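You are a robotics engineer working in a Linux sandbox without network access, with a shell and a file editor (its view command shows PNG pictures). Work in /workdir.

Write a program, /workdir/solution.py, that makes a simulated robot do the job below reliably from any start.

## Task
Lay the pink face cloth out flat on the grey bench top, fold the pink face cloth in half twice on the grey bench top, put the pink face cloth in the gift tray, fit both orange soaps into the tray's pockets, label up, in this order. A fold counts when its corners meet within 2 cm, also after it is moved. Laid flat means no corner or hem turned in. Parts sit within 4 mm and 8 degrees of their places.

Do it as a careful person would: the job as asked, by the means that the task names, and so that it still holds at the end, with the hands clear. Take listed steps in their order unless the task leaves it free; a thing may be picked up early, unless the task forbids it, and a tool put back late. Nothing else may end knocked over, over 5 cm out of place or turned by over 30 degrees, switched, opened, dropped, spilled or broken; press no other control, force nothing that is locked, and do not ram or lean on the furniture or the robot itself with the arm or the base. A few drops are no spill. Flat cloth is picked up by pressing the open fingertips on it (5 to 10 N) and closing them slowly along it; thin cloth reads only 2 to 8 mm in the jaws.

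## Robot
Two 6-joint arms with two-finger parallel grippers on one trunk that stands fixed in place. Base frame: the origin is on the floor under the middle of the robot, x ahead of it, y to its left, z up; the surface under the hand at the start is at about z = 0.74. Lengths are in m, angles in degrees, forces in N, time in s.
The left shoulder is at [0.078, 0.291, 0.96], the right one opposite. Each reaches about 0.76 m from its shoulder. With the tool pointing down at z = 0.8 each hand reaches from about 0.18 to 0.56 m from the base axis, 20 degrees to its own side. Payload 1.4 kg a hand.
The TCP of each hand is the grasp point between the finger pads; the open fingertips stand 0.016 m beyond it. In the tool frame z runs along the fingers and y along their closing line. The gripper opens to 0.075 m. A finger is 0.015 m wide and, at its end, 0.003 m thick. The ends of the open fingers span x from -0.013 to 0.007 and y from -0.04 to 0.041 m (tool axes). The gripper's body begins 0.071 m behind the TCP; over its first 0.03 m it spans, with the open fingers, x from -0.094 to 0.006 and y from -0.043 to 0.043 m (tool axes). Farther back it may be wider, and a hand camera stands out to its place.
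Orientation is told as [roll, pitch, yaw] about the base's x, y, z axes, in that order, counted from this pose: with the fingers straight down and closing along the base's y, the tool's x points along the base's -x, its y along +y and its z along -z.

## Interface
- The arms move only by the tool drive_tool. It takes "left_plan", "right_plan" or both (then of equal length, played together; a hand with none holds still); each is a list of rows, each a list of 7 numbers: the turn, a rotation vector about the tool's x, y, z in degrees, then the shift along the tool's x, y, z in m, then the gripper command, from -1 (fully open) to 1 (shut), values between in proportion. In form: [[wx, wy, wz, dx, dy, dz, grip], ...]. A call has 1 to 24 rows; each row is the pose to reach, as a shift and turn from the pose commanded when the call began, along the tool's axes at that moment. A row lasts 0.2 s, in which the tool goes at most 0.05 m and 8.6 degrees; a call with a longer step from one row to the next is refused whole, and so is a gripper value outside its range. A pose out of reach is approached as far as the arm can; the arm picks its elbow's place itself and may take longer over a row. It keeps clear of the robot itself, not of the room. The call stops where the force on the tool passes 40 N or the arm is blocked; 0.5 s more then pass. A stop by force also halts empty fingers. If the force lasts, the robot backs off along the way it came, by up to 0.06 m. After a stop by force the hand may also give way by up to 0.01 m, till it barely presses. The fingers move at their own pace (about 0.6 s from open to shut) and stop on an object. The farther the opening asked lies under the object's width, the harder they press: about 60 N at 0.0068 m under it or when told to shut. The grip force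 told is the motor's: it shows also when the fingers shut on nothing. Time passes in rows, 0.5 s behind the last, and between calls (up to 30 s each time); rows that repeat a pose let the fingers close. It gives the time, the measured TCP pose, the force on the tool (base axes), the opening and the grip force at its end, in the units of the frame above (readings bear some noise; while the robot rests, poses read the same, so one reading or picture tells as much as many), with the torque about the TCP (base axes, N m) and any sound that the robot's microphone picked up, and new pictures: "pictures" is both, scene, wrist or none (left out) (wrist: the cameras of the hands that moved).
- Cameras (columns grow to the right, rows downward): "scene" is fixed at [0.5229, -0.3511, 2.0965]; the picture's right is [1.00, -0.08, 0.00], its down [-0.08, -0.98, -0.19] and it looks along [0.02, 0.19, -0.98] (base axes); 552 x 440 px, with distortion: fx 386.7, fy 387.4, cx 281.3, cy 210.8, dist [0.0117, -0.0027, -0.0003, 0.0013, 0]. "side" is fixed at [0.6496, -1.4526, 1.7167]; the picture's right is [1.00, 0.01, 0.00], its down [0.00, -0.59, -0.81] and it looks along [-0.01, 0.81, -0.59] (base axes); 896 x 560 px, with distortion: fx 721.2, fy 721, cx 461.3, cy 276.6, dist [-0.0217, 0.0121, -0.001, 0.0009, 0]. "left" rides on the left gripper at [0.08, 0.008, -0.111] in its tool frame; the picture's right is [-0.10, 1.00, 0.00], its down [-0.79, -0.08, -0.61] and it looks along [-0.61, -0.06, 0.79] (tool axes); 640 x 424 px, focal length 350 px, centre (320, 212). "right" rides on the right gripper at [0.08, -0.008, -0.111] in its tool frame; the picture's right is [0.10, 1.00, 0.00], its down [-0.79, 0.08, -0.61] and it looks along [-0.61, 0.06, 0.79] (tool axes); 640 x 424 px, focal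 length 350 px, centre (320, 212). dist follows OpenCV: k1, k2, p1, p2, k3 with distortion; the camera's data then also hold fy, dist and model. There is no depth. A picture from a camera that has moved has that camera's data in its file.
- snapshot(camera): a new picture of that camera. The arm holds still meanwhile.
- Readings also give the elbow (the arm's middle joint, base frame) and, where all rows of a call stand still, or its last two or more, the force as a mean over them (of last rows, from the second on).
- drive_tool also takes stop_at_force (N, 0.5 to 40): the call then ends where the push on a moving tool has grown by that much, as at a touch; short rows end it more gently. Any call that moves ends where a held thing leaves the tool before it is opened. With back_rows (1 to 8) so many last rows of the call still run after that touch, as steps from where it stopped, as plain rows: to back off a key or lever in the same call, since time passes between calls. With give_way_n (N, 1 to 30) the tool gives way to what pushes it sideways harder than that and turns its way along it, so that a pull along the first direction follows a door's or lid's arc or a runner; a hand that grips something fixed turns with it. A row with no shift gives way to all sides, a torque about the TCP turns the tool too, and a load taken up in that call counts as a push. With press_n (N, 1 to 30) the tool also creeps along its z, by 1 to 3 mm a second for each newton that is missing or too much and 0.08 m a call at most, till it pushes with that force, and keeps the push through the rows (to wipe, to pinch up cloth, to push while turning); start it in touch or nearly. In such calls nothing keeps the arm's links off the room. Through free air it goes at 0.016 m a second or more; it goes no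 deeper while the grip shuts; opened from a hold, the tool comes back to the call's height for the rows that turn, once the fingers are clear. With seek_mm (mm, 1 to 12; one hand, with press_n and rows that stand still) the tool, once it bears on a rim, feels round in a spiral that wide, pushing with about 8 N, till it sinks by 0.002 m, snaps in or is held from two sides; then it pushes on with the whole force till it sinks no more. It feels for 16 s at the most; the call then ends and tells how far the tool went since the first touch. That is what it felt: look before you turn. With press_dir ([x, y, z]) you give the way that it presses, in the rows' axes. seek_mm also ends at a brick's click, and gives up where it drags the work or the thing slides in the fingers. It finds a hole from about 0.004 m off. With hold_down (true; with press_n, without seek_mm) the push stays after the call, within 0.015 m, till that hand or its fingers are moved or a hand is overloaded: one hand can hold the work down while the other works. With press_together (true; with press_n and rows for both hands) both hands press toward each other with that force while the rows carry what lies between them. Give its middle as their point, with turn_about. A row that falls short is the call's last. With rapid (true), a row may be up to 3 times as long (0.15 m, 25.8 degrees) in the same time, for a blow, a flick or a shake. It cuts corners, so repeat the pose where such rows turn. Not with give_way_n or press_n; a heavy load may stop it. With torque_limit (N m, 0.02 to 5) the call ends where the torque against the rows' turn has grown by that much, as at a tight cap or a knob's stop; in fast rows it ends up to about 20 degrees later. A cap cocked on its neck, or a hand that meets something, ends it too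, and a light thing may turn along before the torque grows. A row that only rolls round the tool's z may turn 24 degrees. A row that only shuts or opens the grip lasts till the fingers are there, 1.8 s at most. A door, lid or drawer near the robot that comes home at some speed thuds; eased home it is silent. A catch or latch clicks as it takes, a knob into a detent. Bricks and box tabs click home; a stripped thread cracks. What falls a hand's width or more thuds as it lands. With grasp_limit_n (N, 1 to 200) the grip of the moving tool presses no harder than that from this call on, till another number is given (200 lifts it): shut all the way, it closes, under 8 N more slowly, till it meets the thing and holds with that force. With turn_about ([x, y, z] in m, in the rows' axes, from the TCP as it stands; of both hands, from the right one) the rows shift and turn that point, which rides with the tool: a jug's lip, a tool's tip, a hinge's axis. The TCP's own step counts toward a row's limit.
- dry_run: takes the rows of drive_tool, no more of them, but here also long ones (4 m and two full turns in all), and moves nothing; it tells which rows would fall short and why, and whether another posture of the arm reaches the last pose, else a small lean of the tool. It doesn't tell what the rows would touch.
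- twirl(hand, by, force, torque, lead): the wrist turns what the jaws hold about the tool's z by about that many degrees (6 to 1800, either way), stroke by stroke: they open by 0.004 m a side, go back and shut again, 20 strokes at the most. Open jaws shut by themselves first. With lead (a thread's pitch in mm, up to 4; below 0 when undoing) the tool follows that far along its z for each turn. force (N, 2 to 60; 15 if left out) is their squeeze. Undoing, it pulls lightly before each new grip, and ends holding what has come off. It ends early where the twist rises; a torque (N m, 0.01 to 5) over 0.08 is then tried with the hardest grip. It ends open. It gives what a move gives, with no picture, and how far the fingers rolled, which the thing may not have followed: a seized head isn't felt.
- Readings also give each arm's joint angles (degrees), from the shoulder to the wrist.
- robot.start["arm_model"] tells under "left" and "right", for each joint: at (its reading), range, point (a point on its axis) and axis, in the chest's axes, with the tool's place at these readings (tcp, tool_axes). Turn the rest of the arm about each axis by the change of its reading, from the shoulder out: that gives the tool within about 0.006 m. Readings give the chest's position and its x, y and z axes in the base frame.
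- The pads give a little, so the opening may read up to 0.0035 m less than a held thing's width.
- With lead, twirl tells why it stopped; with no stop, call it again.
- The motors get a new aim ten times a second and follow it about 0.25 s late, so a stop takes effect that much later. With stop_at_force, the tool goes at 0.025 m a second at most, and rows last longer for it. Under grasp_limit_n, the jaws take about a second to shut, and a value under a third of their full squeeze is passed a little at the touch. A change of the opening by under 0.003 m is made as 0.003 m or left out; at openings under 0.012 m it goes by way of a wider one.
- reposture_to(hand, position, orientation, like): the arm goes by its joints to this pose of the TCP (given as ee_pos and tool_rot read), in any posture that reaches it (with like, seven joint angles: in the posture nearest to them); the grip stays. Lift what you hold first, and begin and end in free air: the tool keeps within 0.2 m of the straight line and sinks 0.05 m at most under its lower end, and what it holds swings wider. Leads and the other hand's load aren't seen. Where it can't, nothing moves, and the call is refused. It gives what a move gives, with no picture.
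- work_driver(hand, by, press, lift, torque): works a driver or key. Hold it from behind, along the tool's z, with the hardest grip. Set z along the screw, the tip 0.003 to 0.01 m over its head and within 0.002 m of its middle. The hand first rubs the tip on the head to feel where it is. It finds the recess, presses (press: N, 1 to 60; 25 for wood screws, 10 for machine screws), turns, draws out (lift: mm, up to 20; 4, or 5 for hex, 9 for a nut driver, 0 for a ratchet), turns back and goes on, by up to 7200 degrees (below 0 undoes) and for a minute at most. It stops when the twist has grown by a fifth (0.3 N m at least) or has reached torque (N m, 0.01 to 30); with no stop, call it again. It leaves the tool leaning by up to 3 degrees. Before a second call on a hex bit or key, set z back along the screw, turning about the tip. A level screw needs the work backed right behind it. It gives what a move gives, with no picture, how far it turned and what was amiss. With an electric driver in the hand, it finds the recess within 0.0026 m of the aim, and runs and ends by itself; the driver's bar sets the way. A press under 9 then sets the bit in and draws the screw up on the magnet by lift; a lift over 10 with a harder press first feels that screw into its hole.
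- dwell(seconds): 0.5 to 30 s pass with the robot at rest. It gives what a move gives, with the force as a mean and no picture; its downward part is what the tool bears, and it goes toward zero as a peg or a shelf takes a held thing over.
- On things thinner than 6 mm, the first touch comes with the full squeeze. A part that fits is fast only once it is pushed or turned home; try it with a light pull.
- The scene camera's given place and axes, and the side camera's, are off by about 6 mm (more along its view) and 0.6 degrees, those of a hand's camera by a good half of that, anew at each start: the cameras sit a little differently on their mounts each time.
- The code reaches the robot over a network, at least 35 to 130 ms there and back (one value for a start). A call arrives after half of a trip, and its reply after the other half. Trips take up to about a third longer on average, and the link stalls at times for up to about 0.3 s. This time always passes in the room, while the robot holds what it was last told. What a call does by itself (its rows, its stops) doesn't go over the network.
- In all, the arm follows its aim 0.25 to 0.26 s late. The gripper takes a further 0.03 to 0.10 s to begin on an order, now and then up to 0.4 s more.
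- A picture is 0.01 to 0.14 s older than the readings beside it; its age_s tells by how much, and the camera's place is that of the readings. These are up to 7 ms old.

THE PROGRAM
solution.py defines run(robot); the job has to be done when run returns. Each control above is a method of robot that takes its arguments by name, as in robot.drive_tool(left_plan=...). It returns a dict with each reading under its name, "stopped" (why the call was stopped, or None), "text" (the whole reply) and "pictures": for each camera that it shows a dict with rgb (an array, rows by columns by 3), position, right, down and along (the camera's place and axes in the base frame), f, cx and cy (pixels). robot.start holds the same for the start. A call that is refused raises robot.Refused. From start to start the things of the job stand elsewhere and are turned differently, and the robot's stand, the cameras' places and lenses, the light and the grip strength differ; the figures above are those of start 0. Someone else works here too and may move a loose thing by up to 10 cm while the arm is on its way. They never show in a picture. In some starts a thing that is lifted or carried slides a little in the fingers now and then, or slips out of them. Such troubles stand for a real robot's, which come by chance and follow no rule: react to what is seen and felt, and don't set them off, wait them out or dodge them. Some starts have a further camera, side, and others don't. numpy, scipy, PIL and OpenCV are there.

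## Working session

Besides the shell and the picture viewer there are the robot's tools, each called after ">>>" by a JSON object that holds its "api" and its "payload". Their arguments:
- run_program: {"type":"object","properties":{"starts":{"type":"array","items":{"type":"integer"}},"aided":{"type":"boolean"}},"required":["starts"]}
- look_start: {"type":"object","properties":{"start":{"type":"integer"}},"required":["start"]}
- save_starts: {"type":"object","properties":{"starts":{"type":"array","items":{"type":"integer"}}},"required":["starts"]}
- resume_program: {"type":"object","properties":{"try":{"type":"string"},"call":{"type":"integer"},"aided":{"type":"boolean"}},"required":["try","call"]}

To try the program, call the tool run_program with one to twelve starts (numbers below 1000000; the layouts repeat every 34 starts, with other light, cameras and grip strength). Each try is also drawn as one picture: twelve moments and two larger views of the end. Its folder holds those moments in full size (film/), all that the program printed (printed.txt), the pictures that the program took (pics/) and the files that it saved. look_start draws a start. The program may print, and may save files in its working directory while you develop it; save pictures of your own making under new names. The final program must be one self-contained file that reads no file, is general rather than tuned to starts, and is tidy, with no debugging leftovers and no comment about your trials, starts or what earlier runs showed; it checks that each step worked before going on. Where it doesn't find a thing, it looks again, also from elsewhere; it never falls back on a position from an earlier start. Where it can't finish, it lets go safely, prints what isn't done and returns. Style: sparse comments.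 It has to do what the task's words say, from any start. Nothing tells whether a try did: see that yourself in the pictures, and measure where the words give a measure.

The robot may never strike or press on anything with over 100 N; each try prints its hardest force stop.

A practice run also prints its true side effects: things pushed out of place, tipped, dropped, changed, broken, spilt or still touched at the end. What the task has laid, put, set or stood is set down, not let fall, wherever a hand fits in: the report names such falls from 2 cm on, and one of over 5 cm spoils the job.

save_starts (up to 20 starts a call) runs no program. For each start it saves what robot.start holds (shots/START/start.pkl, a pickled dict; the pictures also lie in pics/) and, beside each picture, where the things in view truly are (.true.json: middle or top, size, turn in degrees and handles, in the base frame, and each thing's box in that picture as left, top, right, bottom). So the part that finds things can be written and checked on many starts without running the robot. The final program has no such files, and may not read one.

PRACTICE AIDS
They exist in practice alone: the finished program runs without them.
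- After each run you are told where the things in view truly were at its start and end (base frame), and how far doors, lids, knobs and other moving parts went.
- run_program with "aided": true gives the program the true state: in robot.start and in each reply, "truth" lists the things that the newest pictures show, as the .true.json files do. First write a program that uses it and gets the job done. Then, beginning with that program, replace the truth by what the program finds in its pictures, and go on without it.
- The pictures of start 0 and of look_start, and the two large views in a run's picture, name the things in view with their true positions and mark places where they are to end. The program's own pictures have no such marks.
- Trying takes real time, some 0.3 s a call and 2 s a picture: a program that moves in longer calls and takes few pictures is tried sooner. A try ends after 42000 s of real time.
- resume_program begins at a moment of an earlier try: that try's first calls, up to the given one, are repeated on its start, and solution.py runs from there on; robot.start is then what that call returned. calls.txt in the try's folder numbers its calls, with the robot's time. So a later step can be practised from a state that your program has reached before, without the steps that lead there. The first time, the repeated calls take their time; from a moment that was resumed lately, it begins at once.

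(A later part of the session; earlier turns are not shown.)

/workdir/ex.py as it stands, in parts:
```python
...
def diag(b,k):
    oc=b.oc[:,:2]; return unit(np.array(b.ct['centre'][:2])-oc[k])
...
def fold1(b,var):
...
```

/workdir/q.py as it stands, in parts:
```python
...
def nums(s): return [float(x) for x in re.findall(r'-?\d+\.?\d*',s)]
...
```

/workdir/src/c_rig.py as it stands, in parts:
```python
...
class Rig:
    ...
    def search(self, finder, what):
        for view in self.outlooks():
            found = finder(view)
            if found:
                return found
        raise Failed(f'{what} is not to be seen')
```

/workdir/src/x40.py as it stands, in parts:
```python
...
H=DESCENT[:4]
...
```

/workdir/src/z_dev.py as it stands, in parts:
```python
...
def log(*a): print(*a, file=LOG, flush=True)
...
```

>>> {"api": "run_program", "payload": {"starts": [715,716,718,720,722,724,727,728,730,734,737,741], "aided": true}}

```text
start 715: the program ran to its end; ended at 460 s after 338 calls; force stops 0; side effects: none; picture: runs/061_start715/film.png
truly, at the start (base frame, m): pink face cloth middle [0.524, 0.221, 0.757], its own corners [[0.512, 0.242, 0.743], [0.402, 0.179, 0.75], [0.479, 0.116, 0.748], [0.617, 0.178, 0.743]], 40% lying open; grey bench top top [0.545, -0.18, 0.74], turned -90.0 degrees; gift tray top [0.403, -0.284, 0.745], turned -84.0 degrees; wooden gift tray middle [0.407, -0.315, 0.756], turned -84.0 degrees; lemongrass guest soap middle [0.24, -0.281, 0.754], turned -90.0 degrees; lemongrass guest soap middle [0.24, -0.359, 0.754], turned -90.0 degrees; white soap tray middle [0.24, -0.32, 0.744], turned -90.0 degrees
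truly, at the end (base frame, m): pink face cloth middle [0.419, 0.101, 0.752], its own corners [[0.488, 0.052, 0.764], [0.48, 0.036, 0.754], [0.484, 0.034, 0.743], [0.487, 0.049, 0.743]], 27% lying open; grey bench top top [0.545, -0.18, 0.74], turned -90.0 degrees; gift tray top [0.403, -0.284, 0.745], turned -84.0 degrees; wooden gift tray middle [0.407, -0.315, 0.756], turned -84.0 degrees; lemongrass guest soap middle [0.24, -0.281, 0.754], turned -90.0 degrees; lemongrass guest soap middle [0.24, -0.359, 0.754], turned -90.0 degrees; white soap tray middle [0.24, -0.32, 0.744], turned -90.0 degrees

start 716: the program ran to its end; ended at 466 s after 349 calls; force stops 0; side effects: none; picture: runs/061_start716/film.png
truly, at the start (base frame, m): pink face cloth middle [0.692, 0.328, 0.758], its own corners [[0.685, 0.354, 0.743], [0.561, 0.329, 0.745], [0.607, 0.318, 0.764], [0.762, 0.249, 0.743]], 36% lying open; grey bench top top [0.595, -0.13, 0.74], turned -90.0 degrees; gift tray top [0.57, -0.204, 0.745], turned 169.0 degrees; wooden gift tray middle [0.54, -0.198, 0.756], turned 169.0 degrees; lemongrass guest soap middle [0.282, -0.235, 0.754], turned -97.0 degrees; lemongrass guest soap middle [0.273, -0.313, 0.754], turned -97.0 degrees; white soap tray middle [0.277, -0.274, 0.744], turned -97.0 degrees
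truly, at the end (base frame, m): pink face cloth middle [0.37, 0.094, 0.752], its own corners [[0.429, 0.045, 0.762], [0.431, 0.031, 0.752], [0.422, 0.014, 0.743], [0.451, 0.045, 0.744]], 30% lying open; grey bench top top [0.595, -0.13, 0.74], turned -90.0 degrees; gift tray top [0.57, -0.204, 0.745], turned 169.0 degrees; wooden gift tray middle [0.54, -0.198, 0.756], turned 169.0 degrees; lemongrass guest soap middle [0.282, -0.235, 0.754], turned -97.0 degrees; lemongrass guest soap middle [0.273, -0.313, 0.754], turned -97.0 degrees; white soap tray middle [0.277, -0.274, 0.744], turned -97.0 degrees

start 718: the program ran to its end; ended at 413 s after 316 calls; force stops 0; side effects: none; picture: runs/061_start718/film.png
truly, at the start (base frame, m): pink face cloth middle [0.625, 0.208, 0.755], its own corners [[0.624, 0.241, 0.742], [0.502, 0.246, 0.746], [0.527, 0.112, 0.743], [0.686, 0.118, 0.743]], 48% lying open; grey bench top top [0.545, -0.18, 0.74], turned -90.0 degrees; gift tray top [0.438, -0.208, 0.745], turned -79.0 degrees; wooden gift tray middle [0.444, -0.238, 0.756], turned -79.0 degrees; lemongrass guest soap middle [0.237, -0.267, 0.754], turned -87.0 degrees; lemongrass guest soap middle [0.24, -0.345, 0.754], turned -87.0 degrees; white soap tray middle [0.239, -0.306, 0.744], turned -87.0 degrees
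truly, at the end (base frame, m): pink face cloth middle [0.407, 0.08, 0.752], its own corners [[0.472, 0.035, 0.764], [0.458, 0.01, 0.756], [0.467, 0.007, 0.744], [0.48, 0.021, 0.744]], 28% lying open; grey bench top top [0.545, -0.18, 0.74], turned -90.0 degrees; gift tray top [0.438, -0.208, 0.745], turned -79.0 degrees; wooden gift tray middle [0.444, -0.238, 0.756], turned -79.0 degrees; lemongrass guest soap middle [0.237, -0.267, 0.754], turned -87.0 degrees; lemongrass guest soap middle [0.24, -0.345, 0.754], turned -87.0 degrees; white soap tray middle [0.239, -0.306, 0.744], turned -87.0 degrees

start 720: the program ran to its end; ended at 463 s after 332 calls; force stops 0; side effects: none; picture: runs/061_start720/film.png
truly, at the start (base frame, m): pink face cloth middle [0.563, 0.284, 0.758], its own corners [[0.553, 0.309, 0.742], [0.437, 0.252, 0.745], [0.486, 0.219, 0.762], [0.647, 0.232, 0.743]], 38% lying open; grey bench top top [0.545, -0.18, 0.74], turned -90.0 degrees; gift tray top [0.489, -0.25, 0.745], turned -167.0 degrees; wooden gift tray middle [0.459, -0.257, 0.756], turned -167.0 degrees; lemongrass guest soap middle [0.235, -0.226, 0.754], turned -102.0 degrees; lemongrass guest soap middle [0.219, -0.302, 0.754], turned -102.0 degrees; white soap tray middle [0.227, -0.264, 0.744], turned -102.0 degrees
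truly, at the end (base frame, m): pink face cloth middle [0.382, 0.067, 0.752], its own corners [[0.446, 0.015, 0.765], [0.44, 0.0, 0.751], [0.442, 0.0, 0.743], [0.455, 0.014, 0.744]], 27% lying open; grey bench top top [0.545, -0.18, 0.74], turned -90.0 degrees; gift tray top [0.489, -0.25, 0.745], turned -167.0 degrees; wooden gift tray middle [0.459, -0.257, 0.756], turned -167.0 degrees; lemongrass guest soap middle [0.235, -0.226, 0.754], turned -102.0 degrees; lemongrass guest soap middle [0.219, -0.302, 0.754], turned -102.0 degrees; white soap tray middle [0.227, -0.264, 0.744], turned -102.0 degrees

start 722: the program ran to its end; ended at 452 s after 323 calls; force stops 0; side effects: none; picture: runs/061_start722/film.png
truly, at the start (base frame, m): pink face cloth middle [0.598, 0.228, 0.756], its own corners [[0.598, 0.267, 0.743], [0.469, 0.212, 0.75], [0.531, 0.127, 0.745], [0.693, 0.175, 0.744]], 43% lying open; grey bench top top [0.545, -0.18, 0.74], turned -90.0 degrees; gift tray top [0.481, -0.342, 0.745], turned 159.0 degrees; wooden gift tray middle [0.452, -0.33, 0.756], turned 159.0 degrees; lemongrass guest soap middle [0.235, -0.284, 0.754], turned -98.0 degrees; lemongrass guest soap middle [0.224, -0.362, 0.754], turned -98.0 degrees; white soap tray middle [0.23, -0.323, 0.744], turned -98.0 degrees
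truly, at the end (base frame, m): pink face cloth middle [0.383, 0.087, 0.76], its own corners [[0.475, 0.052, 0.75], [0.466, 0.046, 0.746], [0.459, 0.042, 0.743], [0.432, 0.101, 0.742]], 24% lying open; grey bench top top [0.545, -0.18, 0.74], turned -90.0 degrees; gift tray top [0.481, -0.342, 0.745], turned 159.0 degrees; wooden gift tray middle [0.452, -0.33, 0.756], turned 159.0 degrees; lemongrass guest soap middle [0.235, -0.284, 0.754], turned -98.0 degrees; lemongrass guest soap middle [0.224, -0.362, 0.754], turned -98.0 degrees; white soap tray middle [0.23, -0.323, 0.744], turned -98.0 degrees

start 724: the program ran to its end; ended at 457 s after 339 calls; force stops 0; side effects: none; picture: runs/061_start724/film.png
truly, at the start (base frame, m): pink face cloth middle [0.613, 0.448, 0.758], its own corners [[0.604, 0.472, 0.743], [0.485, 0.457, 0.745], [0.521, 0.416, 0.761], [0.678, 0.367, 0.743]], 39% lying open; grey bench top top [0.595, -0.03, 0.74], turned -90.0 degrees; gift tray top [0.557, -0.184, 0.745], turned -140.0 degrees; wooden gift tray middle [0.534, -0.204, 0.756], turned -140.0 degrees; lemongrass guest soap middle [0.284, -0.129, 0.754], turned -98.0 degrees; lemongrass guest soap middle [0.274, -0.206, 0.754], turned -98.0 degrees; white soap tray middle [0.279, -0.167, 0.744], turned -98.0 degrees
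truly, at the end (base frame, m): pink face cloth middle [0.43, 0.11, 0.752], its own corners [[0.511, 0.069, 0.759], [0.51, 0.052, 0.747], [0.489, 0.038, 0.743], [0.495, 0.068, 0.743]], 29% lying open; grey bench top top [0.595, -0.03, 0.74], turned -90.0 degrees; gift tray top [0.557, -0.184, 0.745], turned -140.0 degrees; wooden gift tray middle [0.534, -0.204, 0.756], turned -140.0 degrees; lemongrass guest soap middle [0.284, -0.129, 0.754], turned -98.0 degrees; lemongrass guest soap middle [0.274, -0.206, 0.754], turned -98.0 degrees; white soap tray middle [0.279, -0.167, 0.744], turned -98.0 degrees

start 727: the program ran to its end; ended at 433 s after 331 calls; force stops 0; side effects: none; picture: runs/061_start727/film.png
truly, at the start (base frame, m): pink face cloth middle [0.623, 0.338, 0.757], its own corners [[0.614, 0.366, 0.743], [0.495, 0.32, 0.747], [0.549, 0.249, 0.746], [0.71, 0.28, 0.743]], 41% lying open; grey bench top top [0.645, -0.13, 0.74], turned -90.0 degrees; gift tray top [0.522, -0.146, 0.745], turned -79.0 degrees; wooden gift tray middle [0.527, -0.177, 0.756], turned -79.0 degrees; lemongrass guest soap middle [0.336, -0.182, 0.754], turned -106.0 degrees; lemongrass guest soap middle [0.314, -0.257, 0.754], turned -106.0 degrees; white soap tray middle [0.325, -0.219, 0.744], turned -106.0 degrees
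truly, at the end (base frame, m): pink face cloth middle [0.388, 0.099, 0.755], its own corners [[0.462, 0.067, 0.761], [0.468, 0.066, 0.752], [0.452, 0.046, 0.743], [0.47, 0.065, 0.743]], 27% lying open; grey bench top top [0.645, -0.13, 0.74], turned -90.0 degrees; gift tray top [0.522, -0.146, 0.745], turned -79.0 degrees; wooden gift tray middle [0.527, -0.177, 0.756], turned -79.0 degrees; lemongrass guest soap middle [0.336, -0.182, 0.754], turned -106.0 degrees; lemongrass guest soap middle [0.314, -0.257, 0.754], turned -106.0 degrees; white soap tray middle [0.325, -0.219, 0.744], turned -106.0 degrees

start 728: the program ran to its end; ended at 462 s after 355 calls; force stops 0; side effects: none; picture: runs/061_start728/film.png
truly, at the start (base frame, m): pink face cloth middle [0.64, 0.214, 0.755], its own corners [[0.641, 0.245, 0.742], [0.519, 0.257, 0.746], [0.534, 0.127, 0.743], [0.698, 0.119, 0.743]], 48% lying open; grey bench top top [0.645, -0.23, 0.74], turned -90.0 degrees; gift tray top [0.6, -0.412, 0.745], turned 135.0 degrees; wooden gift tray middle [0.578, -0.39, 0.756], turned 135.0 degrees; lemongrass guest soap middle [0.33, -0.295, 0.754], turned -91.0 degrees; lemongrass guest soap middle [0.328, -0.373, 0.754], turned -91.0 degrees; white soap tray middle [0.329, -0.334, 0.744], turned -91.0 degrees
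truly, at the end (base frame, m): pink face cloth middle [0.383, 0.099, 0.752], its own corners [[0.442, 0.041, 0.759], [0.435, 0.031, 0.754], [0.406, 0.005, 0.743], [0.457, 0.036, 0.745]], 31% lying open; grey bench top top [0.645, -0.23, 0.74], turned -90.0 degrees; gift tray top [0.6, -0.412, 0.745], turned 135.0 degrees; wooden gift tray middle [0.578, -0.39, 0.756], turned 135.0 degrees; lemongrass guest soap middle [0.33, -0.295, 0.754], turned -91.0 degrees; lemongrass guest soap middle [0.328, -0.373, 0.754], turned -91.0 degrees; white soap tray middle [0.329, -0.334, 0.744], turned -91.0 degrees

start 730: the program ran to its end; ended at 419 s after 316 calls; force stops 0; side effects: none; picture: runs/061_start730/film.png
truly, at the start (base frame, m): pink face cloth middle [0.574, 0.228, 0.759], its own corners [[0.565, 0.249, 0.743], [0.452, 0.186, 0.745], [0.502, 0.161, 0.762], [0.665, 0.179, 0.744]], 36% lying open; grey bench top top [0.595, -0.23, 0.74], turned -90.0 degrees; gift tray top [0.531, -0.44, 0.745], turned -158.0 degrees; wooden gift tray middle [0.502, -0.452, 0.756], turned -158.0 degrees; lemongrass guest soap middle [0.29, -0.331, 0.754], turned -90.0 degrees; lemongrass guest soap middle [0.29, -0.409, 0.754], turned -90.0 degrees; white soap tray middle [0.29, -0.37, 0.744], turned -90.0 degrees
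truly, at the end (base frame, m): pink face cloth middle [0.357, 0.072, 0.753], its own corners [[0.431, 0.032, 0.757], [0.43, 0.025, 0.752], [0.422, 0.002, 0.743], [0.447, 0.056, 0.743]], 30% lying open; grey bench top top [0.595, -0.23, 0.74], turned -90.0 degrees; gift tray top [0.531, -0.44, 0.745], turned -158.0 degrees; wooden gift tray middle [0.502, -0.452, 0.756], turned -158.0 degrees; lemongrass guest soap middle [0.29, -0.331, 0.754], turned -90.0 degrees; lemongrass guest soap middle [0.29, -0.409, 0.754], turned -90.0 degrees; white soap tray middle [0.29, -0.37, 0.744], turned -90.0 degrees

start 734: the program ran to its end; ended at 443 s after 332 calls; force stops 0; side effects: none; picture: runs/061_start734/film.png
truly, at the start (base frame, m): pink face cloth middle [0.581, 0.247, 0.755], its own corners [[0.58, 0.279, 0.742], [0.459, 0.284, 0.748], [0.482, 0.154, 0.743], [0.641, 0.157, 0.743]], 47% lying open; grey bench top top [0.595, -0.18, 0.74], turned -90.0 degrees; gift tray top [0.473, -0.265, 0.745], turned -90.0 degrees; wooden gift tray middle [0.473, -0.296, 0.756], turned -90.0 degrees; lemongrass guest soap middle [0.282, -0.262, 0.754], turned -102.0 degrees; lemongrass guest soap middle [0.266, -0.338, 0.754], turned -102.0 degrees; white soap tray middle [0.274, -0.3, 0.744], turned -102.0 degrees
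truly, at the end (base frame, m): pink face cloth middle [0.388, 0.106, 0.757], its own corners [[0.471, 0.057, 0.753], [0.469, 0.057, 0.746], [0.447, 0.065, 0.743], [0.458, 0.131, 0.743]], 28% lying open; grey bench top top [0.595, -0.18, 0.74], turned -90.0 degrees; gift tray top [0.473, -0.265, 0.745], turned -90.0 degrees; wooden gift tray middle [0.473, -0.296, 0.756], turned -90.0 degrees; lemongrass guest soap middle [0.282, -0.262, 0.754], turned -102.0 degrees; lemongrass guest soap middle [0.266, -0.338, 0.754], turned -102.0 degrees; white soap tray middle [0.274, -0.3, 0.744], turned -102.0 degrees

start 737: the program ran to its end; ended at 471 s after 339 calls; force stops 0; side effects: none; picture: runs/061_start737/film.png
truly, at the start (base frame, m): pink face cloth middle [0.656, 0.208, 0.756], its own corners [[0.648, 0.233, 0.743], [0.528, 0.194, 0.746], [0.586, 0.108, 0.744], [0.743, 0.146, 0.743]], 42% lying open; grey bench top top [0.595, -0.23, 0.74], turned -90.0 degrees; gift tray top [0.546, -0.365, 0.745], turned -137.0 degrees; wooden gift tray middle [0.523, -0.386, 0.756], turned -137.0 degrees; lemongrass guest soap middle [0.285, -0.326, 0.754], turned -90.0 degrees; lemongrass guest soap middle [0.285, -0.404, 0.754], turned -90.0 degrees; white soap tray middle [0.285, -0.365, 0.744], turned -90.0 degrees
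truly, at the end (base frame, m): pink face cloth middle [0.418, 0.118, 0.752], its own corners [[0.49, 0.072, 0.76], [0.489, 0.056, 0.751], [0.485, 0.053, 0.743], [0.495, 0.083, 0.745]], 28% lying open; grey bench top top [0.595, -0.23, 0.74], turned -90.0 degrees; gift tray top [0.546, -0.365, 0.745], turned -137.0 degrees; wooden gift tray middle [0.523, -0.386, 0.756], turned -137.0 degrees; lemongrass guest soap middle [0.285, -0.326, 0.754], turned -90.0 degrees; lemongrass guest soap middle [0.285, -0.404, 0.754], turned -90.0 degrees; white soap tray middle [0.285, -0.365, 0.744], turned -90.0 degrees

start 741: the program ran to its end; ended at 441 s after 317 calls; force stops 0; side effects: none; picture: runs/061_start741/film.png
truly, at the start (base frame, m): pink face cloth middle [0.587, 0.232, 0.757], its own corners [[0.579, 0.258, 0.743], [0.461, 0.209, 0.75], [0.521, 0.136, 0.751], [0.679, 0.175, 0.743]], 41% lying open; grey bench top top [0.545, -0.18, 0.74], turned -90.0 degrees; gift tray top [0.47, -0.244, 0.745], turned -113.0 degrees; wooden gift tray middle [0.458, -0.272, 0.756], turned -113.0 degrees; lemongrass guest soap middle [0.231, -0.26, 0.754], turned -83.0 degrees; lemongrass guest soap middle [0.241, -0.337, 0.754], turned -83.0 degrees; white soap tray middle [0.236, -0.299, 0.744], turned -83.0 degrees
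truly, at the end (base frame, m): pink face cloth middle [0.388, 0.089, 0.752], its own corners [[0.466, 0.057, 0.763], [0.463, 0.044, 0.746], [0.453, 0.022, 0.743], [0.474, 0.062, 0.743]], 29% lying open; grey bench top top [0.545, -0.18, 0.74], turned -90.0 degrees; gift tray top [0.47, -0.244, 0.745], turned -113.0 degrees; wooden gift tray middle [0.458, -0.272, 0.756], turned -113.0 degrees; lemongrass guest soap middle [0.231, -0.26, 0.754], turned -83.0 degrees; lemongrass guest soap middle [0.241, -0.337, 0.754], turned -83.0 degrees; white soap tray middle [0.236, -0.299, 0.744], turned -83.0 degrees
```

```bash
cd /workdir; python3 cy.py 061; grep -l EXC runs/061*/log.txt
```

```text
715 f1  6 -11   6 -11 f2-10  -5  -8  -1   6  -1 |0:  1  -1   2 |1: -1   0  -1 |2: -1  -3  -3 |0: -1   1   1 |1: -2  -2  -2 |2: -1   0   0 END -15   3 -13   7   3  -1
716 f1  1 -11   3 -11 f2-11  -2 -17  -5  -7   2 |2: -1   1   3 |0: -7  -5  -6 |1: -6   0   0 |2: -7  -6  -5 |0:  1   5   5 |1:  0   8  10 END -31  29 -14  20   0  22
718 f1 13   2 -14   2 f2  3 -14 -15  11  14   1 |1: -8  -3  -1 |2: -6   2   0 |0:  0   0   0 |1: -3   2   0 |2: -1   1   2 |0:  1   2  -1 END -14  13 -11  22  14   8
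720 f1 -1 -16   9 -15 f2-14   1 -16  10   3  12 |0:  2   4   0 |1:  0  -1   0 |2:  2   3   1 |0: -3  -4  -3 |1: -2   1   0 |2:  1  -1   0 END -14  13 -14  15   1   9
722 f1-11 -16   4 -16 f2-15  12 -16  10  -8  11 |2: -2  -1  -4 |0:-17 -14 -16 |1:-19 -28 -31 |2: 21  23  21 |0: -3  -2   3 |1:-24 -17 -14 END -59 -27 -55 -34 -49 -43
724 f1  7  -8  -8  -7 f2 -6  -8 -14  -8   0   5 |2: -5  -1   1 |0: -3   0  -1 |1:  1   3   2 |2:-11  -8  -8 |0: -2   0   0 |1: -4   4   7 END -30   6 -16 -15   1 -16
727 f1  1 -12  11 -17 f2-13  -2  -9  -7  -3   8 |1: -1  -4   0 |2: -3   0  -3 |0: -4   0   0 |1:-16  -4 -12 |2: 25  16  18 |0: -7   2   2 END -19  18   1   2   2   8
728 f1 -1 -17   4 -21 f2-16   2 -10   0  16   1 |1: -8  -6 -10 |2: -9  -1  -6 |0: -8  -5  -5 |1:  5   9   6 |2: -6   4   1 |0: 11   4   3 END -31  51  -5  22   5  15
730 f1  1 -17   4 -13 f2-15   0 -12  -2  -1   4 |1: -1  -1  -1 |2: -6  -7  -7 |0: -7  -3  -2 |1: -8   4   2 |2: -9  -1  -1 |0: -8 -11 -14 END -54  25 -31  17 -24  16
734 f1 -1 -14  13 -17 f2-14  -2  -5 -12  -1   3 |0: -2  -5  -6 |1: -4  -3  -1 |2: -7  -5  -6 |0: -7  -1  -5 |1:-12 -18 -20 |2:-20 -37 -35 END -66  11 -74 -11 -74 -13
737 f1 -1 -11  11 -15 f2-11   1 -10   0   3   8 |0: -2  -1   2 |1: -4  -4  -5 |2:-12 -12 -12 |0:  4   4   5 |1: -6  -4  -2 |2:  1   0  -2 END -30  10 -27   6 -11   5
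741 f1  4  -8   8 -20 f2 -8  -2  -6  -4   8   2 |2: -5  -5  -4 |0: -2  -2  -3 |1: -3  -1   0 |2: -9  -4  -5 |0: -1   3   4 |1:-12  -3  -5 END -40  21 -18  11  -5   8
0 24 d [-2.7  2.7 -1.2  2.  -1.5  0.3] sd [5.2 7.2 4.5 6.8 5.2 7.1] Az 26.0 big 3
1 24 d [-5.8  1.1 -2.8 -1.1 -3.2 -1.8] sd [6.6 8.7 8.  8.1 8.7 8.2] Az 22.0 big 5
2 24 d [-3.   4.2 -1.8  2.  -2.2 -0.2] sd [ 9.2  4.6 10.2  4.7  9.8  5.3] Az 22.0 big 4
```

```bash
cd /workdir && cat r28.py | head -50; sed -n '/^FOLD1/,/^ST fold1/p' runs/061_start718/log.txt | grep -v "carry\|touch" | cut -c1-200
```

```text
import re,glob,sys,numpy as np
from r22 import nums,st
np.set_printoptions(precision=1,suppress=True,linewidth=220)
R=[]
for r in sys.argv[1:]:
  for f in sorted(glob.glob(f'runs/{r}_start*/log.txt')):
    c=None
    for l in open(f):
        l=l.rstrip().replace('np.float64','')
        if l=='FOLD1': c=dict(name=f.split('/')[1].replace('_start','_'),bite=[],span=[],aside=[],tr=[],g=[])
        if c is None: continue
        if l.startswith('BITE'): c['bite'].append(nums(l))
        if l.startswith('  gauge'): c['g'].append(nums(l))
        if l.startswith('  SPAN'): c['span'].append(eval(l[7:].split(']')[0]+']'))
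        if l.startswith('  ASIDE'): c['aside'].append(nums(l))
        if l.startswith('TR lay'): c['tr'].append(np.array(nums(l)))
        if l.startswith('ST fold1'):
            if 'B-A' in l and len(c['tr'])>=4 and all(None not in s for s in c['span']):
                c['f1']=np.array(nums(l.split('B-A')[1].replace('C-D',''))[:4]); R.append(c)
            c=None
for c in R:
    t=np.array(c['tr']); c['Lt'],c['C'],c['D'],c['Rt'],c['B'],c['A']=t[:,0:3],t[:,3:6],t[:,6:9],t[:,11:14],t[:,14:17],t[:,17:20]
    c['oheld']=(c['C']+c['B']-c['A']-c['D'])[:,1]/2; c['dheld']=((c['C']-c['D'])-(c['B']-c['A']))[:,0]
    c['ds']=np.array([s[0]-s[1] for s in c['span']]); c['ms']=np.mean(c['span'],1)
if __name__=='__main__':
  f=lambda v:' '.join(f'{int(round(x)):3d}' for x in v)
  for c in sorted(R,key=lambda c:c['f1'][1]+c['f1'][3]):
    print(c['name'].ljust(8),'gR gL',f(c['f1'][[0,2]]),'o',f(c['f1'][[1,3]]),'| oheld',f(c['oheld']),'| dheld',f(c['dheld'][-2:]),'| ds',f(c['ds']),'| ms',f(c['ms']),'| aside',f(c['aside'][-1]),'swing',f([(c['D']-c['A'])[-1,0]]),'wid',f([(c['C']-c['B'])[-1,1]]),'gy',f([b[1] for b in c['bite']]))
FOLD1
  sight left [-3. -3.] [ 11. -13.] 0.97
  sight right [-8.  4.] [ 10. -19.] 0.97
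  sight left [0. 0.] [  8. -16.] 0.97
  sight right [ 1. -1.] [  2. -15.] 0.96
  level left 0.7 -1.0
  level right 0.5 -1.5
  sight left [3. 2.] [  8. -16.] 0.96
  gauge l in=-1.6 side=-1.7 level=3.0
  sight right [1. 1.] [  3. -16.] 0.96
  gauge r in=0.5 side=-0.1 level=1.3
  LEVEL l layers=1 bench=1.5 step=2.1 trim=-2.2
  LEVEL r layers=1 bench=1.0 step=1.2 trim=-3.3
  pinch   t=82 l p=[0.351 0.249 0.758] e=[-4.2 -1.7  3.1] rot=[  8. -14. -87.] F=[-6.  1. 13.] w=0.004 ff=53.0
  pinch   t=82 r p=[0.366 0.023 0.756] e=[-4.9  1.   1.9] rot=[ -7. -20.  98.] F=[-6. -5. 11.] w=0.0048 ff=13.5
BITE left 34 -24 0.004
BITE right 37 22 0.0048
  sight left [-9. -5.] [ 11. -14.] 0.95
  sight right [-20. -11.] [  4. -15.] 0.94
  ASIDE 32 [-4. -9.] 0
TR lay L tip [368, 200, 63] C [362, 222, 68] D [490, 232, 3] sh [0, -15] | R tip [363, -20, 56] B [366, -36, 73] A [473, -34, 3] sh [-19, -15] top 80
  sight left [ 1. -5.] [  2. -15.] 0.96
  sight right [ 2. -8.] [-17. -16.] 0.94
  ASIDE 32 [-5. -8.] 1
  SPAN [np.float64(136.0), np.float64(147.4)] 0
TR lay L tip [407, 200, 69] C [401, 222, 75] D [490, 232, 3] sh [1, -14] | R tip [388, -22, 63] B [391, -37, 79] A [473, -34, 3] sh [-17, -15] top 86
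  sight left [ 1. -5.] [  2. -14.] 0.97
  sight right [ 2. -7.] [-16. -16.] 0.95
  ASIDE 31 [-5. -7.] 1
  SPAN [np.float64(128.4), np.float64(139.5)] 0
TR lay L tip [418, 201, 69] C [411, 221, 74] D [490, 232, 3] sh [1, -14] | R tip [402, -23, 64] B [404, -37, 81] A [473, -34, 3] sh [-16, -14] top 85
  sight left [ 1. -5.] [  3. -14.] 0.97
  sight right [ 3. -7.] [-15. -15.] 0.95
  ASIDE 29 [-4. -6.] 1
  SPAN [np.float64(122.6), np.float64(130.7)] 0
TR lay L tip [442, 204, 45] C [436, 225, 50] D [490, 232, 3] sh [2, -14] | R tip [430, -21, 43] B [432, -36, 58] A [474, -34, 3] sh [-14, -14] top 61
  sight left [-1. -7.] [  3. -13.] 0.98
  sight right [-1. -5.] [-12. -15.] 0.95
  ASIDE 29 [-6. -4.] 2
  SPAN [np.float64(122.3), np.float64(129.9)] 0
TR lay L tip [442, 204, 40] C [436, 226, 45] D [490, 232, 3] sh [0, -13] | R tip [434, -17, 38] B [438, -34, 54] A [473, -34, 3] sh [-15, -13] top 56
LOOK t=112/300 area=0.50 angles=[96, 102, 92, 97] open=0.5 top=0.765 oc=[[0.473, 0.27, 0.743], [0.459, 0.271, 0.748], [0.49, 0.011, 0.746], [0.477, 0.008, 0.743]]
ST fold1 B-A[13, 2] C-D[-14, 2] z [3, 6, 8, 3] A [476, -34] D [496, 227] top 25 t=112
```

```bash
cd /workdir && cat > r30.py <<'E'
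import sys,numpy as np,itertools
sys.argv=['x','057','058','060','061']+sys.argv[1:]
from r28 import R
S=[c for c in R if len(c['span'])==4 and len(c['aside'])==5]
run=np.array([c['name'][:3] for c in S]); f1=np.array([c['f1'] for c in S])
def dm(y):
    y=np.array(y,float)
    g=np.where(run>='060','060',run)
    for r in set(g): y[g==r]-=np.median(y[g==r])
    return y
T=dict(gap=(f1[:,0]+f1[:,2])/2,skew=f1[:,2]-f1[:,0],o=(f1[:,1]+f1[:,3])/2,oR=f1[:,1],gR=f1[:,0],gL=f1[:,2])
F=dict(swing=[c['aside'][-1][0] for c in S],ds=[c['ds'][-1] for c in S],ds0=[c['ds'][0] for c in S],ms=[c['ms'][-1] for c in S],ms0=[c['ms'][0] for c in S],ms2=[c['ms'][2] for c in S],ds2=[c['ds'][2] for c in S],
 latm=[(c['aside'][-1][1]+c['aside'][-1][2])/2 for c in S],latd=[c['aside'][-1][1]-c['aside'][-1][2] for c in S],bL=[c['bite'][0][0] for c in S],bR=[c['bite'][1][0] for c in S],
 sL=[c['bite'][0][1] for c in S],sR=[c['bite'][1][1] for c in S],wL=[c['bite'][0][2]*1000 for c in S],wR=[c['bite'][1][2]*1000 for c in S],levL=[c['g'][-2][2] for c in S],levR=[c['g'][-1][2] for c in S])
G=dict(oheld=[c['oheld'][-1] for c in S],dheld=[c['dheld'][-1] for c in S],tsw=[(c['D']-c['A'])[-1,0] for c in S],tipL=[(c['Lt']-c['D'])[-1,0]+c['bite'][0][0] for c in S],tipR=[(c['Rt']-c['A'])[-1,0]+c['bite'][1][0] for c in S])
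F={k:dm(v) for k,v in F.items()}; G={k:dm(v) for k,v in G.items()}
print(len(S),{k:round(float(v.std()),1) for k,v in {**F,**G}.items()})
def loo(y,ks,P):
    X=np.c_[np.ones(len(y)),np.array([P[k] for k in ks]).T.reshape(len(y),-1)]; H=X@np.linalg.pinv(X); r=(y-H@y)/(1-np.diag(H)); return r.std(),np.linalg.lstsq(X,y,rcond=None)[0][1:]
for t,y in T.items():
    y=dm(y); print(t,'sd',round(y.std(),1))
    for P in (F,{**F,**G}):
        ks=[]; o=''
        for n in range(3):
            k=min((k for k in P if k not in ks),key=lambda k:loo(y,ks+[k],P)[0]); ks.append(k); o+=f' {k} {loo(y,ks,P)[0]:.1f}'
        print('    ',o,[round(float(b),2) for b in loo(y,ks,P)[1]])
E
python3 r30.py
```

```text
47 {'swing': 9.5, 'ds': 3.7, 'ds0': 4.1, 'ms': 1.9, 'ms0': 3.6, 'ms2': 2.0, 'ds2': 4.9, 'latm': 6.6, 'latd': 3.6, 'bL': 2.0, 'bR': 2.4, 'sL': 3.3, 'sR': 3.0, 'wL': 0.8, 'wR': 0.9, 'levL': 0.5, 'levR': 0.7, 'oheld': 4.3, 'dheld': 8.0, 'tsw': 9.4, 'tipL': 6.6, 'tipR': 6.1}
gap sd 3.5
      latm 3.5 ds 3.2 ms 3.1 [0.23, -0.35, -0.47]
      latm 3.5 ds 3.2 ms 3.1 [0.23, -0.35, -0.47]
skew sd 8.8
      levR 8.7 swing 8.7 latd 8.6 [5.48, -0.26, 0.59]
      levR 8.7 tipL 8.6 swing 8.5 [5.61, -0.33, -0.26]
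o sd 3.6
      swing 3.5 latm 3.1 levR 2.9 [0.29, 0.29, -1.79]
      dheld 3.4 latd 3.2 ms0 2.8 [-0.18, -0.53, 0.5]
oR sd 4.1
      levR 4.0 latd 3.7 swing 3.4 [-2.66, -0.5, 0.16]
      oheld 3.9 latm 3.5 tsw 3.1 [0.56, 0.48, 0.25]
gR sd 4.9
      ms0 4.7 latd 4.4 levR 4.3 [0.65, -0.58, -1.75]
      ms0 4.7 latd 4.4 dheld 4.2 [0.62, -0.57, -0.2]
gL sd 6.4
      ms 6.3 latm 6.2 levL 6.2 [-1.27, 0.23, -2.78]
      ms 6.3 latm 6.2 levL 6.2 [-1.27, 0.23, -2.78]
```

```bash
cd /workdir && cat > r31.py <<'E'
import sys,re,numpy as np
sys.argv=['x','057','058','060','061']
from r28 import R,nums
S=[c for c in R if len(c['span'])==4 and len(c['aside'])==5]
rows=[]
for c in S:
    L=open('runs/'+c['name'].replace('_','_start')+'/log.txt').read(); l=re.search(r'ST fold1.*',L)[0]
    A=np.array(nums(re.search(r' A (\[.*?\])',l)[1])); D=np.array(nums(re.search(r' D (\[.*?\])',l)[1]))
    B=A+c['f1'][:2]; C=D+c['f1'][2:]
    seg=L[L.index('FOLD1'):L.index('ST fold1')]; seg=seg[seg.rindex('TR lay'):]
    e={h:[nums(x.split('e=')[1])[:3] for x in seg.split('\n') if x.startswith('  carry') and f' {h} p=' in x] for h in 'lr'}
    r=[]
    for tip,top,bot,top0,bot0,b,h in ((c['Lt'],C,D,c['C'],c['D'],c['bite'][0],'l'),(c['Rt'],B,A,c['B'],c['A'],c['bite'][1],'r')):
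        r+=[(top-bot)[0],top[0]-tip[-1,0]-b[0],tip[-1,0]+b[0]-bot0[-1,0],bot[0]-bot0[-1,0],top[0]-top0[-1,0],top0[-1,0]-bot0[-1,0],top0[-1,0]-tip[-1,0],top0[-1,2]-tip[-1,2],b[0],b[2]*1000,e[h][1][0],e[h][1][2],e[h][2][0],e[h][2][2],top[1]-top0[-1,1],bot[1]-bot0[-1,1]]
    rows.append(r)
X=np.array(rows); n='gap out tip dbot dtop held c-tip cz-tip bite w ex1 ez1 ex2 ez2 dtopy dboty'.split()
for k in (0,16):
    print('LR'[k>0])
    for i,nm in enumerate(n): print(f'  {nm:7s} {X[:,k+i].mean():6.1f} sd {X[:,k+i].std():4.1f} corr gap {np.corrcoef(X[:,k],X[:,k+i])[0,1]:5.2f} out {np.corrcoef(X[:,k+1],X[:,k+i])[0,1]:5.2f}  other side {np.corrcoef(X[:,i],X[:,16+i])[0,1]:5.2f}')
for c,x in zip(S,X):
    if abs(x[0]-x[16]-np.median(X[:,0]-X[:,16]))>13: print(c['name'],x[:10].round(),x[16:26].round(),c['ds'])
E
python3 r31.py
```

```text
L
  gap        5.5 sd  6.7 corr gap  1.00 out  0.69  other side -0.15
  out       20.4 sd 16.1 corr gap  0.69 out  1.00  other side  0.15
  tip      -11.7 sd  6.6 corr gap -0.02 out -0.55  other side  0.57
  dbot       3.1 sd  9.2 corr gap  0.46 out  0.85  other side  0.05
  dtop      61.7 sd 16.1 corr gap  0.70 out  0.96  other side  0.16
  held     -53.1 sd  6.2 corr gap -0.05 out -0.49  other side  0.29
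  c-tip     -5.3 sd  4.3 corr gap  0.01 out  0.20  other side  0.23
  cz-tip     7.5 sd  4.7 corr gap  0.20 out  0.37  other side -0.00
  bite      36.1 sd  1.9 corr gap  0.12 out  0.13  other side -0.04
  w          4.6 sd  0.8 corr gap -0.02 out -0.05  other side  0.14
  ex1        1.2 sd  2.4 corr gap  0.08 out -0.23  other side -0.15
  ez1        3.5 sd  0.9 corr gap -0.17 out -0.09  other side -0.02
  ex2       -1.1 sd  1.9 corr gap  0.10 out -0.02  other side  0.07
  ez2        1.0 sd  1.3 corr gap -0.14 out -0.14  other side -0.11
  dtopy      2.1 sd  6.2 corr gap -0.20 out -0.33  other side  0.57
  dboty     -3.3 sd  3.2 corr gap -0.05 out -0.42  other side  0.77
R
  gap        0.4 sd  5.0 corr gap  1.00 out  0.37  other side -0.15
  out        8.1 sd  9.2 corr gap  0.37 out  1.00  other side  0.15
  tip       -7.9 sd  6.1 corr gap  0.29 out -0.66  other side  0.57
  dbot      -0.2 sd  4.6 corr gap  0.03 out  0.72  other side  0.05
  dtop      48.7 sd  8.2 corr gap  0.23 out  0.82  other side  0.16
  held     -48.5 sd  7.1 corr gap  0.46 out -0.22  other side  0.29
  c-tip     -3.3 sd  4.4 corr gap  0.22 out  0.39  other side  0.23
  cz-tip    -0.4 sd  8.2 corr gap  0.14 out  0.18  other side -0.00
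  bite      37.3 sd  2.5 corr gap -0.21 out -0.30  other side -0.04
  w          4.5 sd  0.9 corr gap -0.29 out -0.35  other side  0.14
  ex1        2.3 sd  1.9 corr gap  0.15 out -0.15  other side -0.15
  ez1        5.2 sd  1.5 corr gap  0.06 out  0.00  other side -0.02
  ex2       -1.7 sd  1.5 corr gap  0.10 out  0.09  other side  0.07
  ez2        1.2 sd  1.5 corr gap  0.17 out  0.33  other side -0.11
  dtopy      1.4 sd  7.2 corr gap  0.20 out  0.17  other side  0.57
  dboty      4.5 sd  4.1 corr gap -0.14 out  0.03  other side  0.77
058_221 [-10.  -3.  -8.  -1.  47. -58. -12.   5.  38.   4.] [  8.  16.  -5.   3.  51. -40.   5.  -8.  40.   5.] [ -9.8 -10.7 -10.4  -6.4]
058_226 [ 14.  55. -19.  22.  92. -56.   0.  15.  37.   4.] [-11.  14. -17.   8.  51. -54.  -2.  23.  35.   5.] [-13.6 -14.4  -8.4  -6. ]
061_718 [-14.   6. -14.   6.  46. -54.  -6.   5.  34.   4.] [ 13.  18.  -2.   3.  51. -35.   4.  16.  37.   5.] [-11.4 -11.1  -8.1  -7.6]
061_724 [ -8.  -3.  -6.  -1.  42. -51.  -9.   4.  36.   4.] [  7.   2.   2.  -3.  48. -44. -10.  -3.  36.   4.] [-11.5  -7.4 -10.9  -9.6]
```

```bash
cd /workdir && ls && wc -l src/*.py | tail -50 && cat mk.sh && cat strip.py
```

```text
__pycache__
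al.py
an.py
an2.py
an3.py
an4.py
an5.py
an6.py
an7.py
an8.py
an9.py
bt.py
cd.py
cr.py
cs.py
cy.py
cy2.py
e1.py
e2.py
e3.py
e4.py
e5.py
e6.py
ex.py
ex2.py
f1.py
f1v.py
f2.py
f3.py
fake.py
fm.py
geo.py
h2.py
hv.py
jv.py
keys.py
kin.py
ld.py
lib0.py
lib1.py
log.txt
lv.py
lv2.py
mc.py
mk.sh
mm.py
mont.py
ov.py
pics
pk.py
pv.py
q.py
q2.py
r1.py
r10.py
r11.py
r12.py
r13.py
r14.py
r15.py
r16.py
r17.py
r18.py
r19.py
r2.py
r20.py
r21.py
r22.py
r23.py
r24.py
r25.py
r26.py
r27.py
r28.py
r29.py
r3.py
r30.py
r31.py
r4.py
r5.py
r6.py
r7.py
r8.py
r9.py
runs
seg.sh
shots
shots.json
sm.sh
sm2.sh
solution.py
src
st.sh
start0
strip.py
sv.py
t1.py
t10.py
t11.py
t12.py
t2.py
t3.py
t4.py
t5.py
t6.py
t7.py
t8.py
t9.py
t_scene.py
t_tips.py
tl.py
tr.sh
v
vv.py
vw.py
vw2.py
wv.py
   204 src/a_base.py
   268 src/b_vision.py
   256 src/c_rig.py
   197 src/d_things.py
   736 src/e_cloth.py
   200 src/f_soap.py
    17 src/g_run.py
    21 src/x10.py
     6 src/x11.py
    38 src/x12.py
    30 src/x13.py
    16 src/x14.py
    34 src/x15.py
    30 src/x16.py
     7 src/x17.py
    14 src/x18.py
    35 src/x19.py
    50 src/x20.py
    33 src/x21.py
    39 src/x22.py
    55 src/x23.py
    22 src/x24.py
    54 src/x25.py
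    67 src/x26.py
    56 src/x27.py
    20 src/x28.py
    20 src/x29.py
   105 src/x30.py
     7 src/x31.py
    10 src/x32.py
     8 src/x33.py
    63 src/x34.py
    46 src/x35.py
    15 src/x36.py
     6 src/x37.py
    14 src/x38.py
    32 src/x39.py
    49 src/x40.py
    21 src/x9.py
   106 src/z_dev.py
  3007 total
#!/bin/sh
cd /workdir; cat src/a_base.py src/b_vision.py src/c_rig.py $(ls src/d_*.py 2>/dev/null) src/e_cloth.py $(ls src/f_*.py 2>/dev/null) src/z_dev.py keys.py "$@" > solution.py
import re
s=''.join(open(f'src/{n}.py').read() for n in ('a_base','b_vision','c_rig','d_things','e_cloth','f_soap','g_run'))
s='\n'.join(l for l in s.split('\n') if '#DEV' not in l)
s=re.sub(r'\n+(# -{20})',r'\n\n\n\1',s); s=re.sub(r'\n{4,}','\n\n\n',s).rstrip()+'\n'
assert not re.search(r'\b(VAR|DBG|log\(|dev_|NOW|TRUTH)',s.replace('np.log(','')),re.findall(r'.*\b(?:VAR|DBG|log\(|dev_|NOW|TRUTH).*',s)
open('solution.py','w').write(s); compile(s,'solution.py','exec'); print(len(s.split('\n')),'lines')
```

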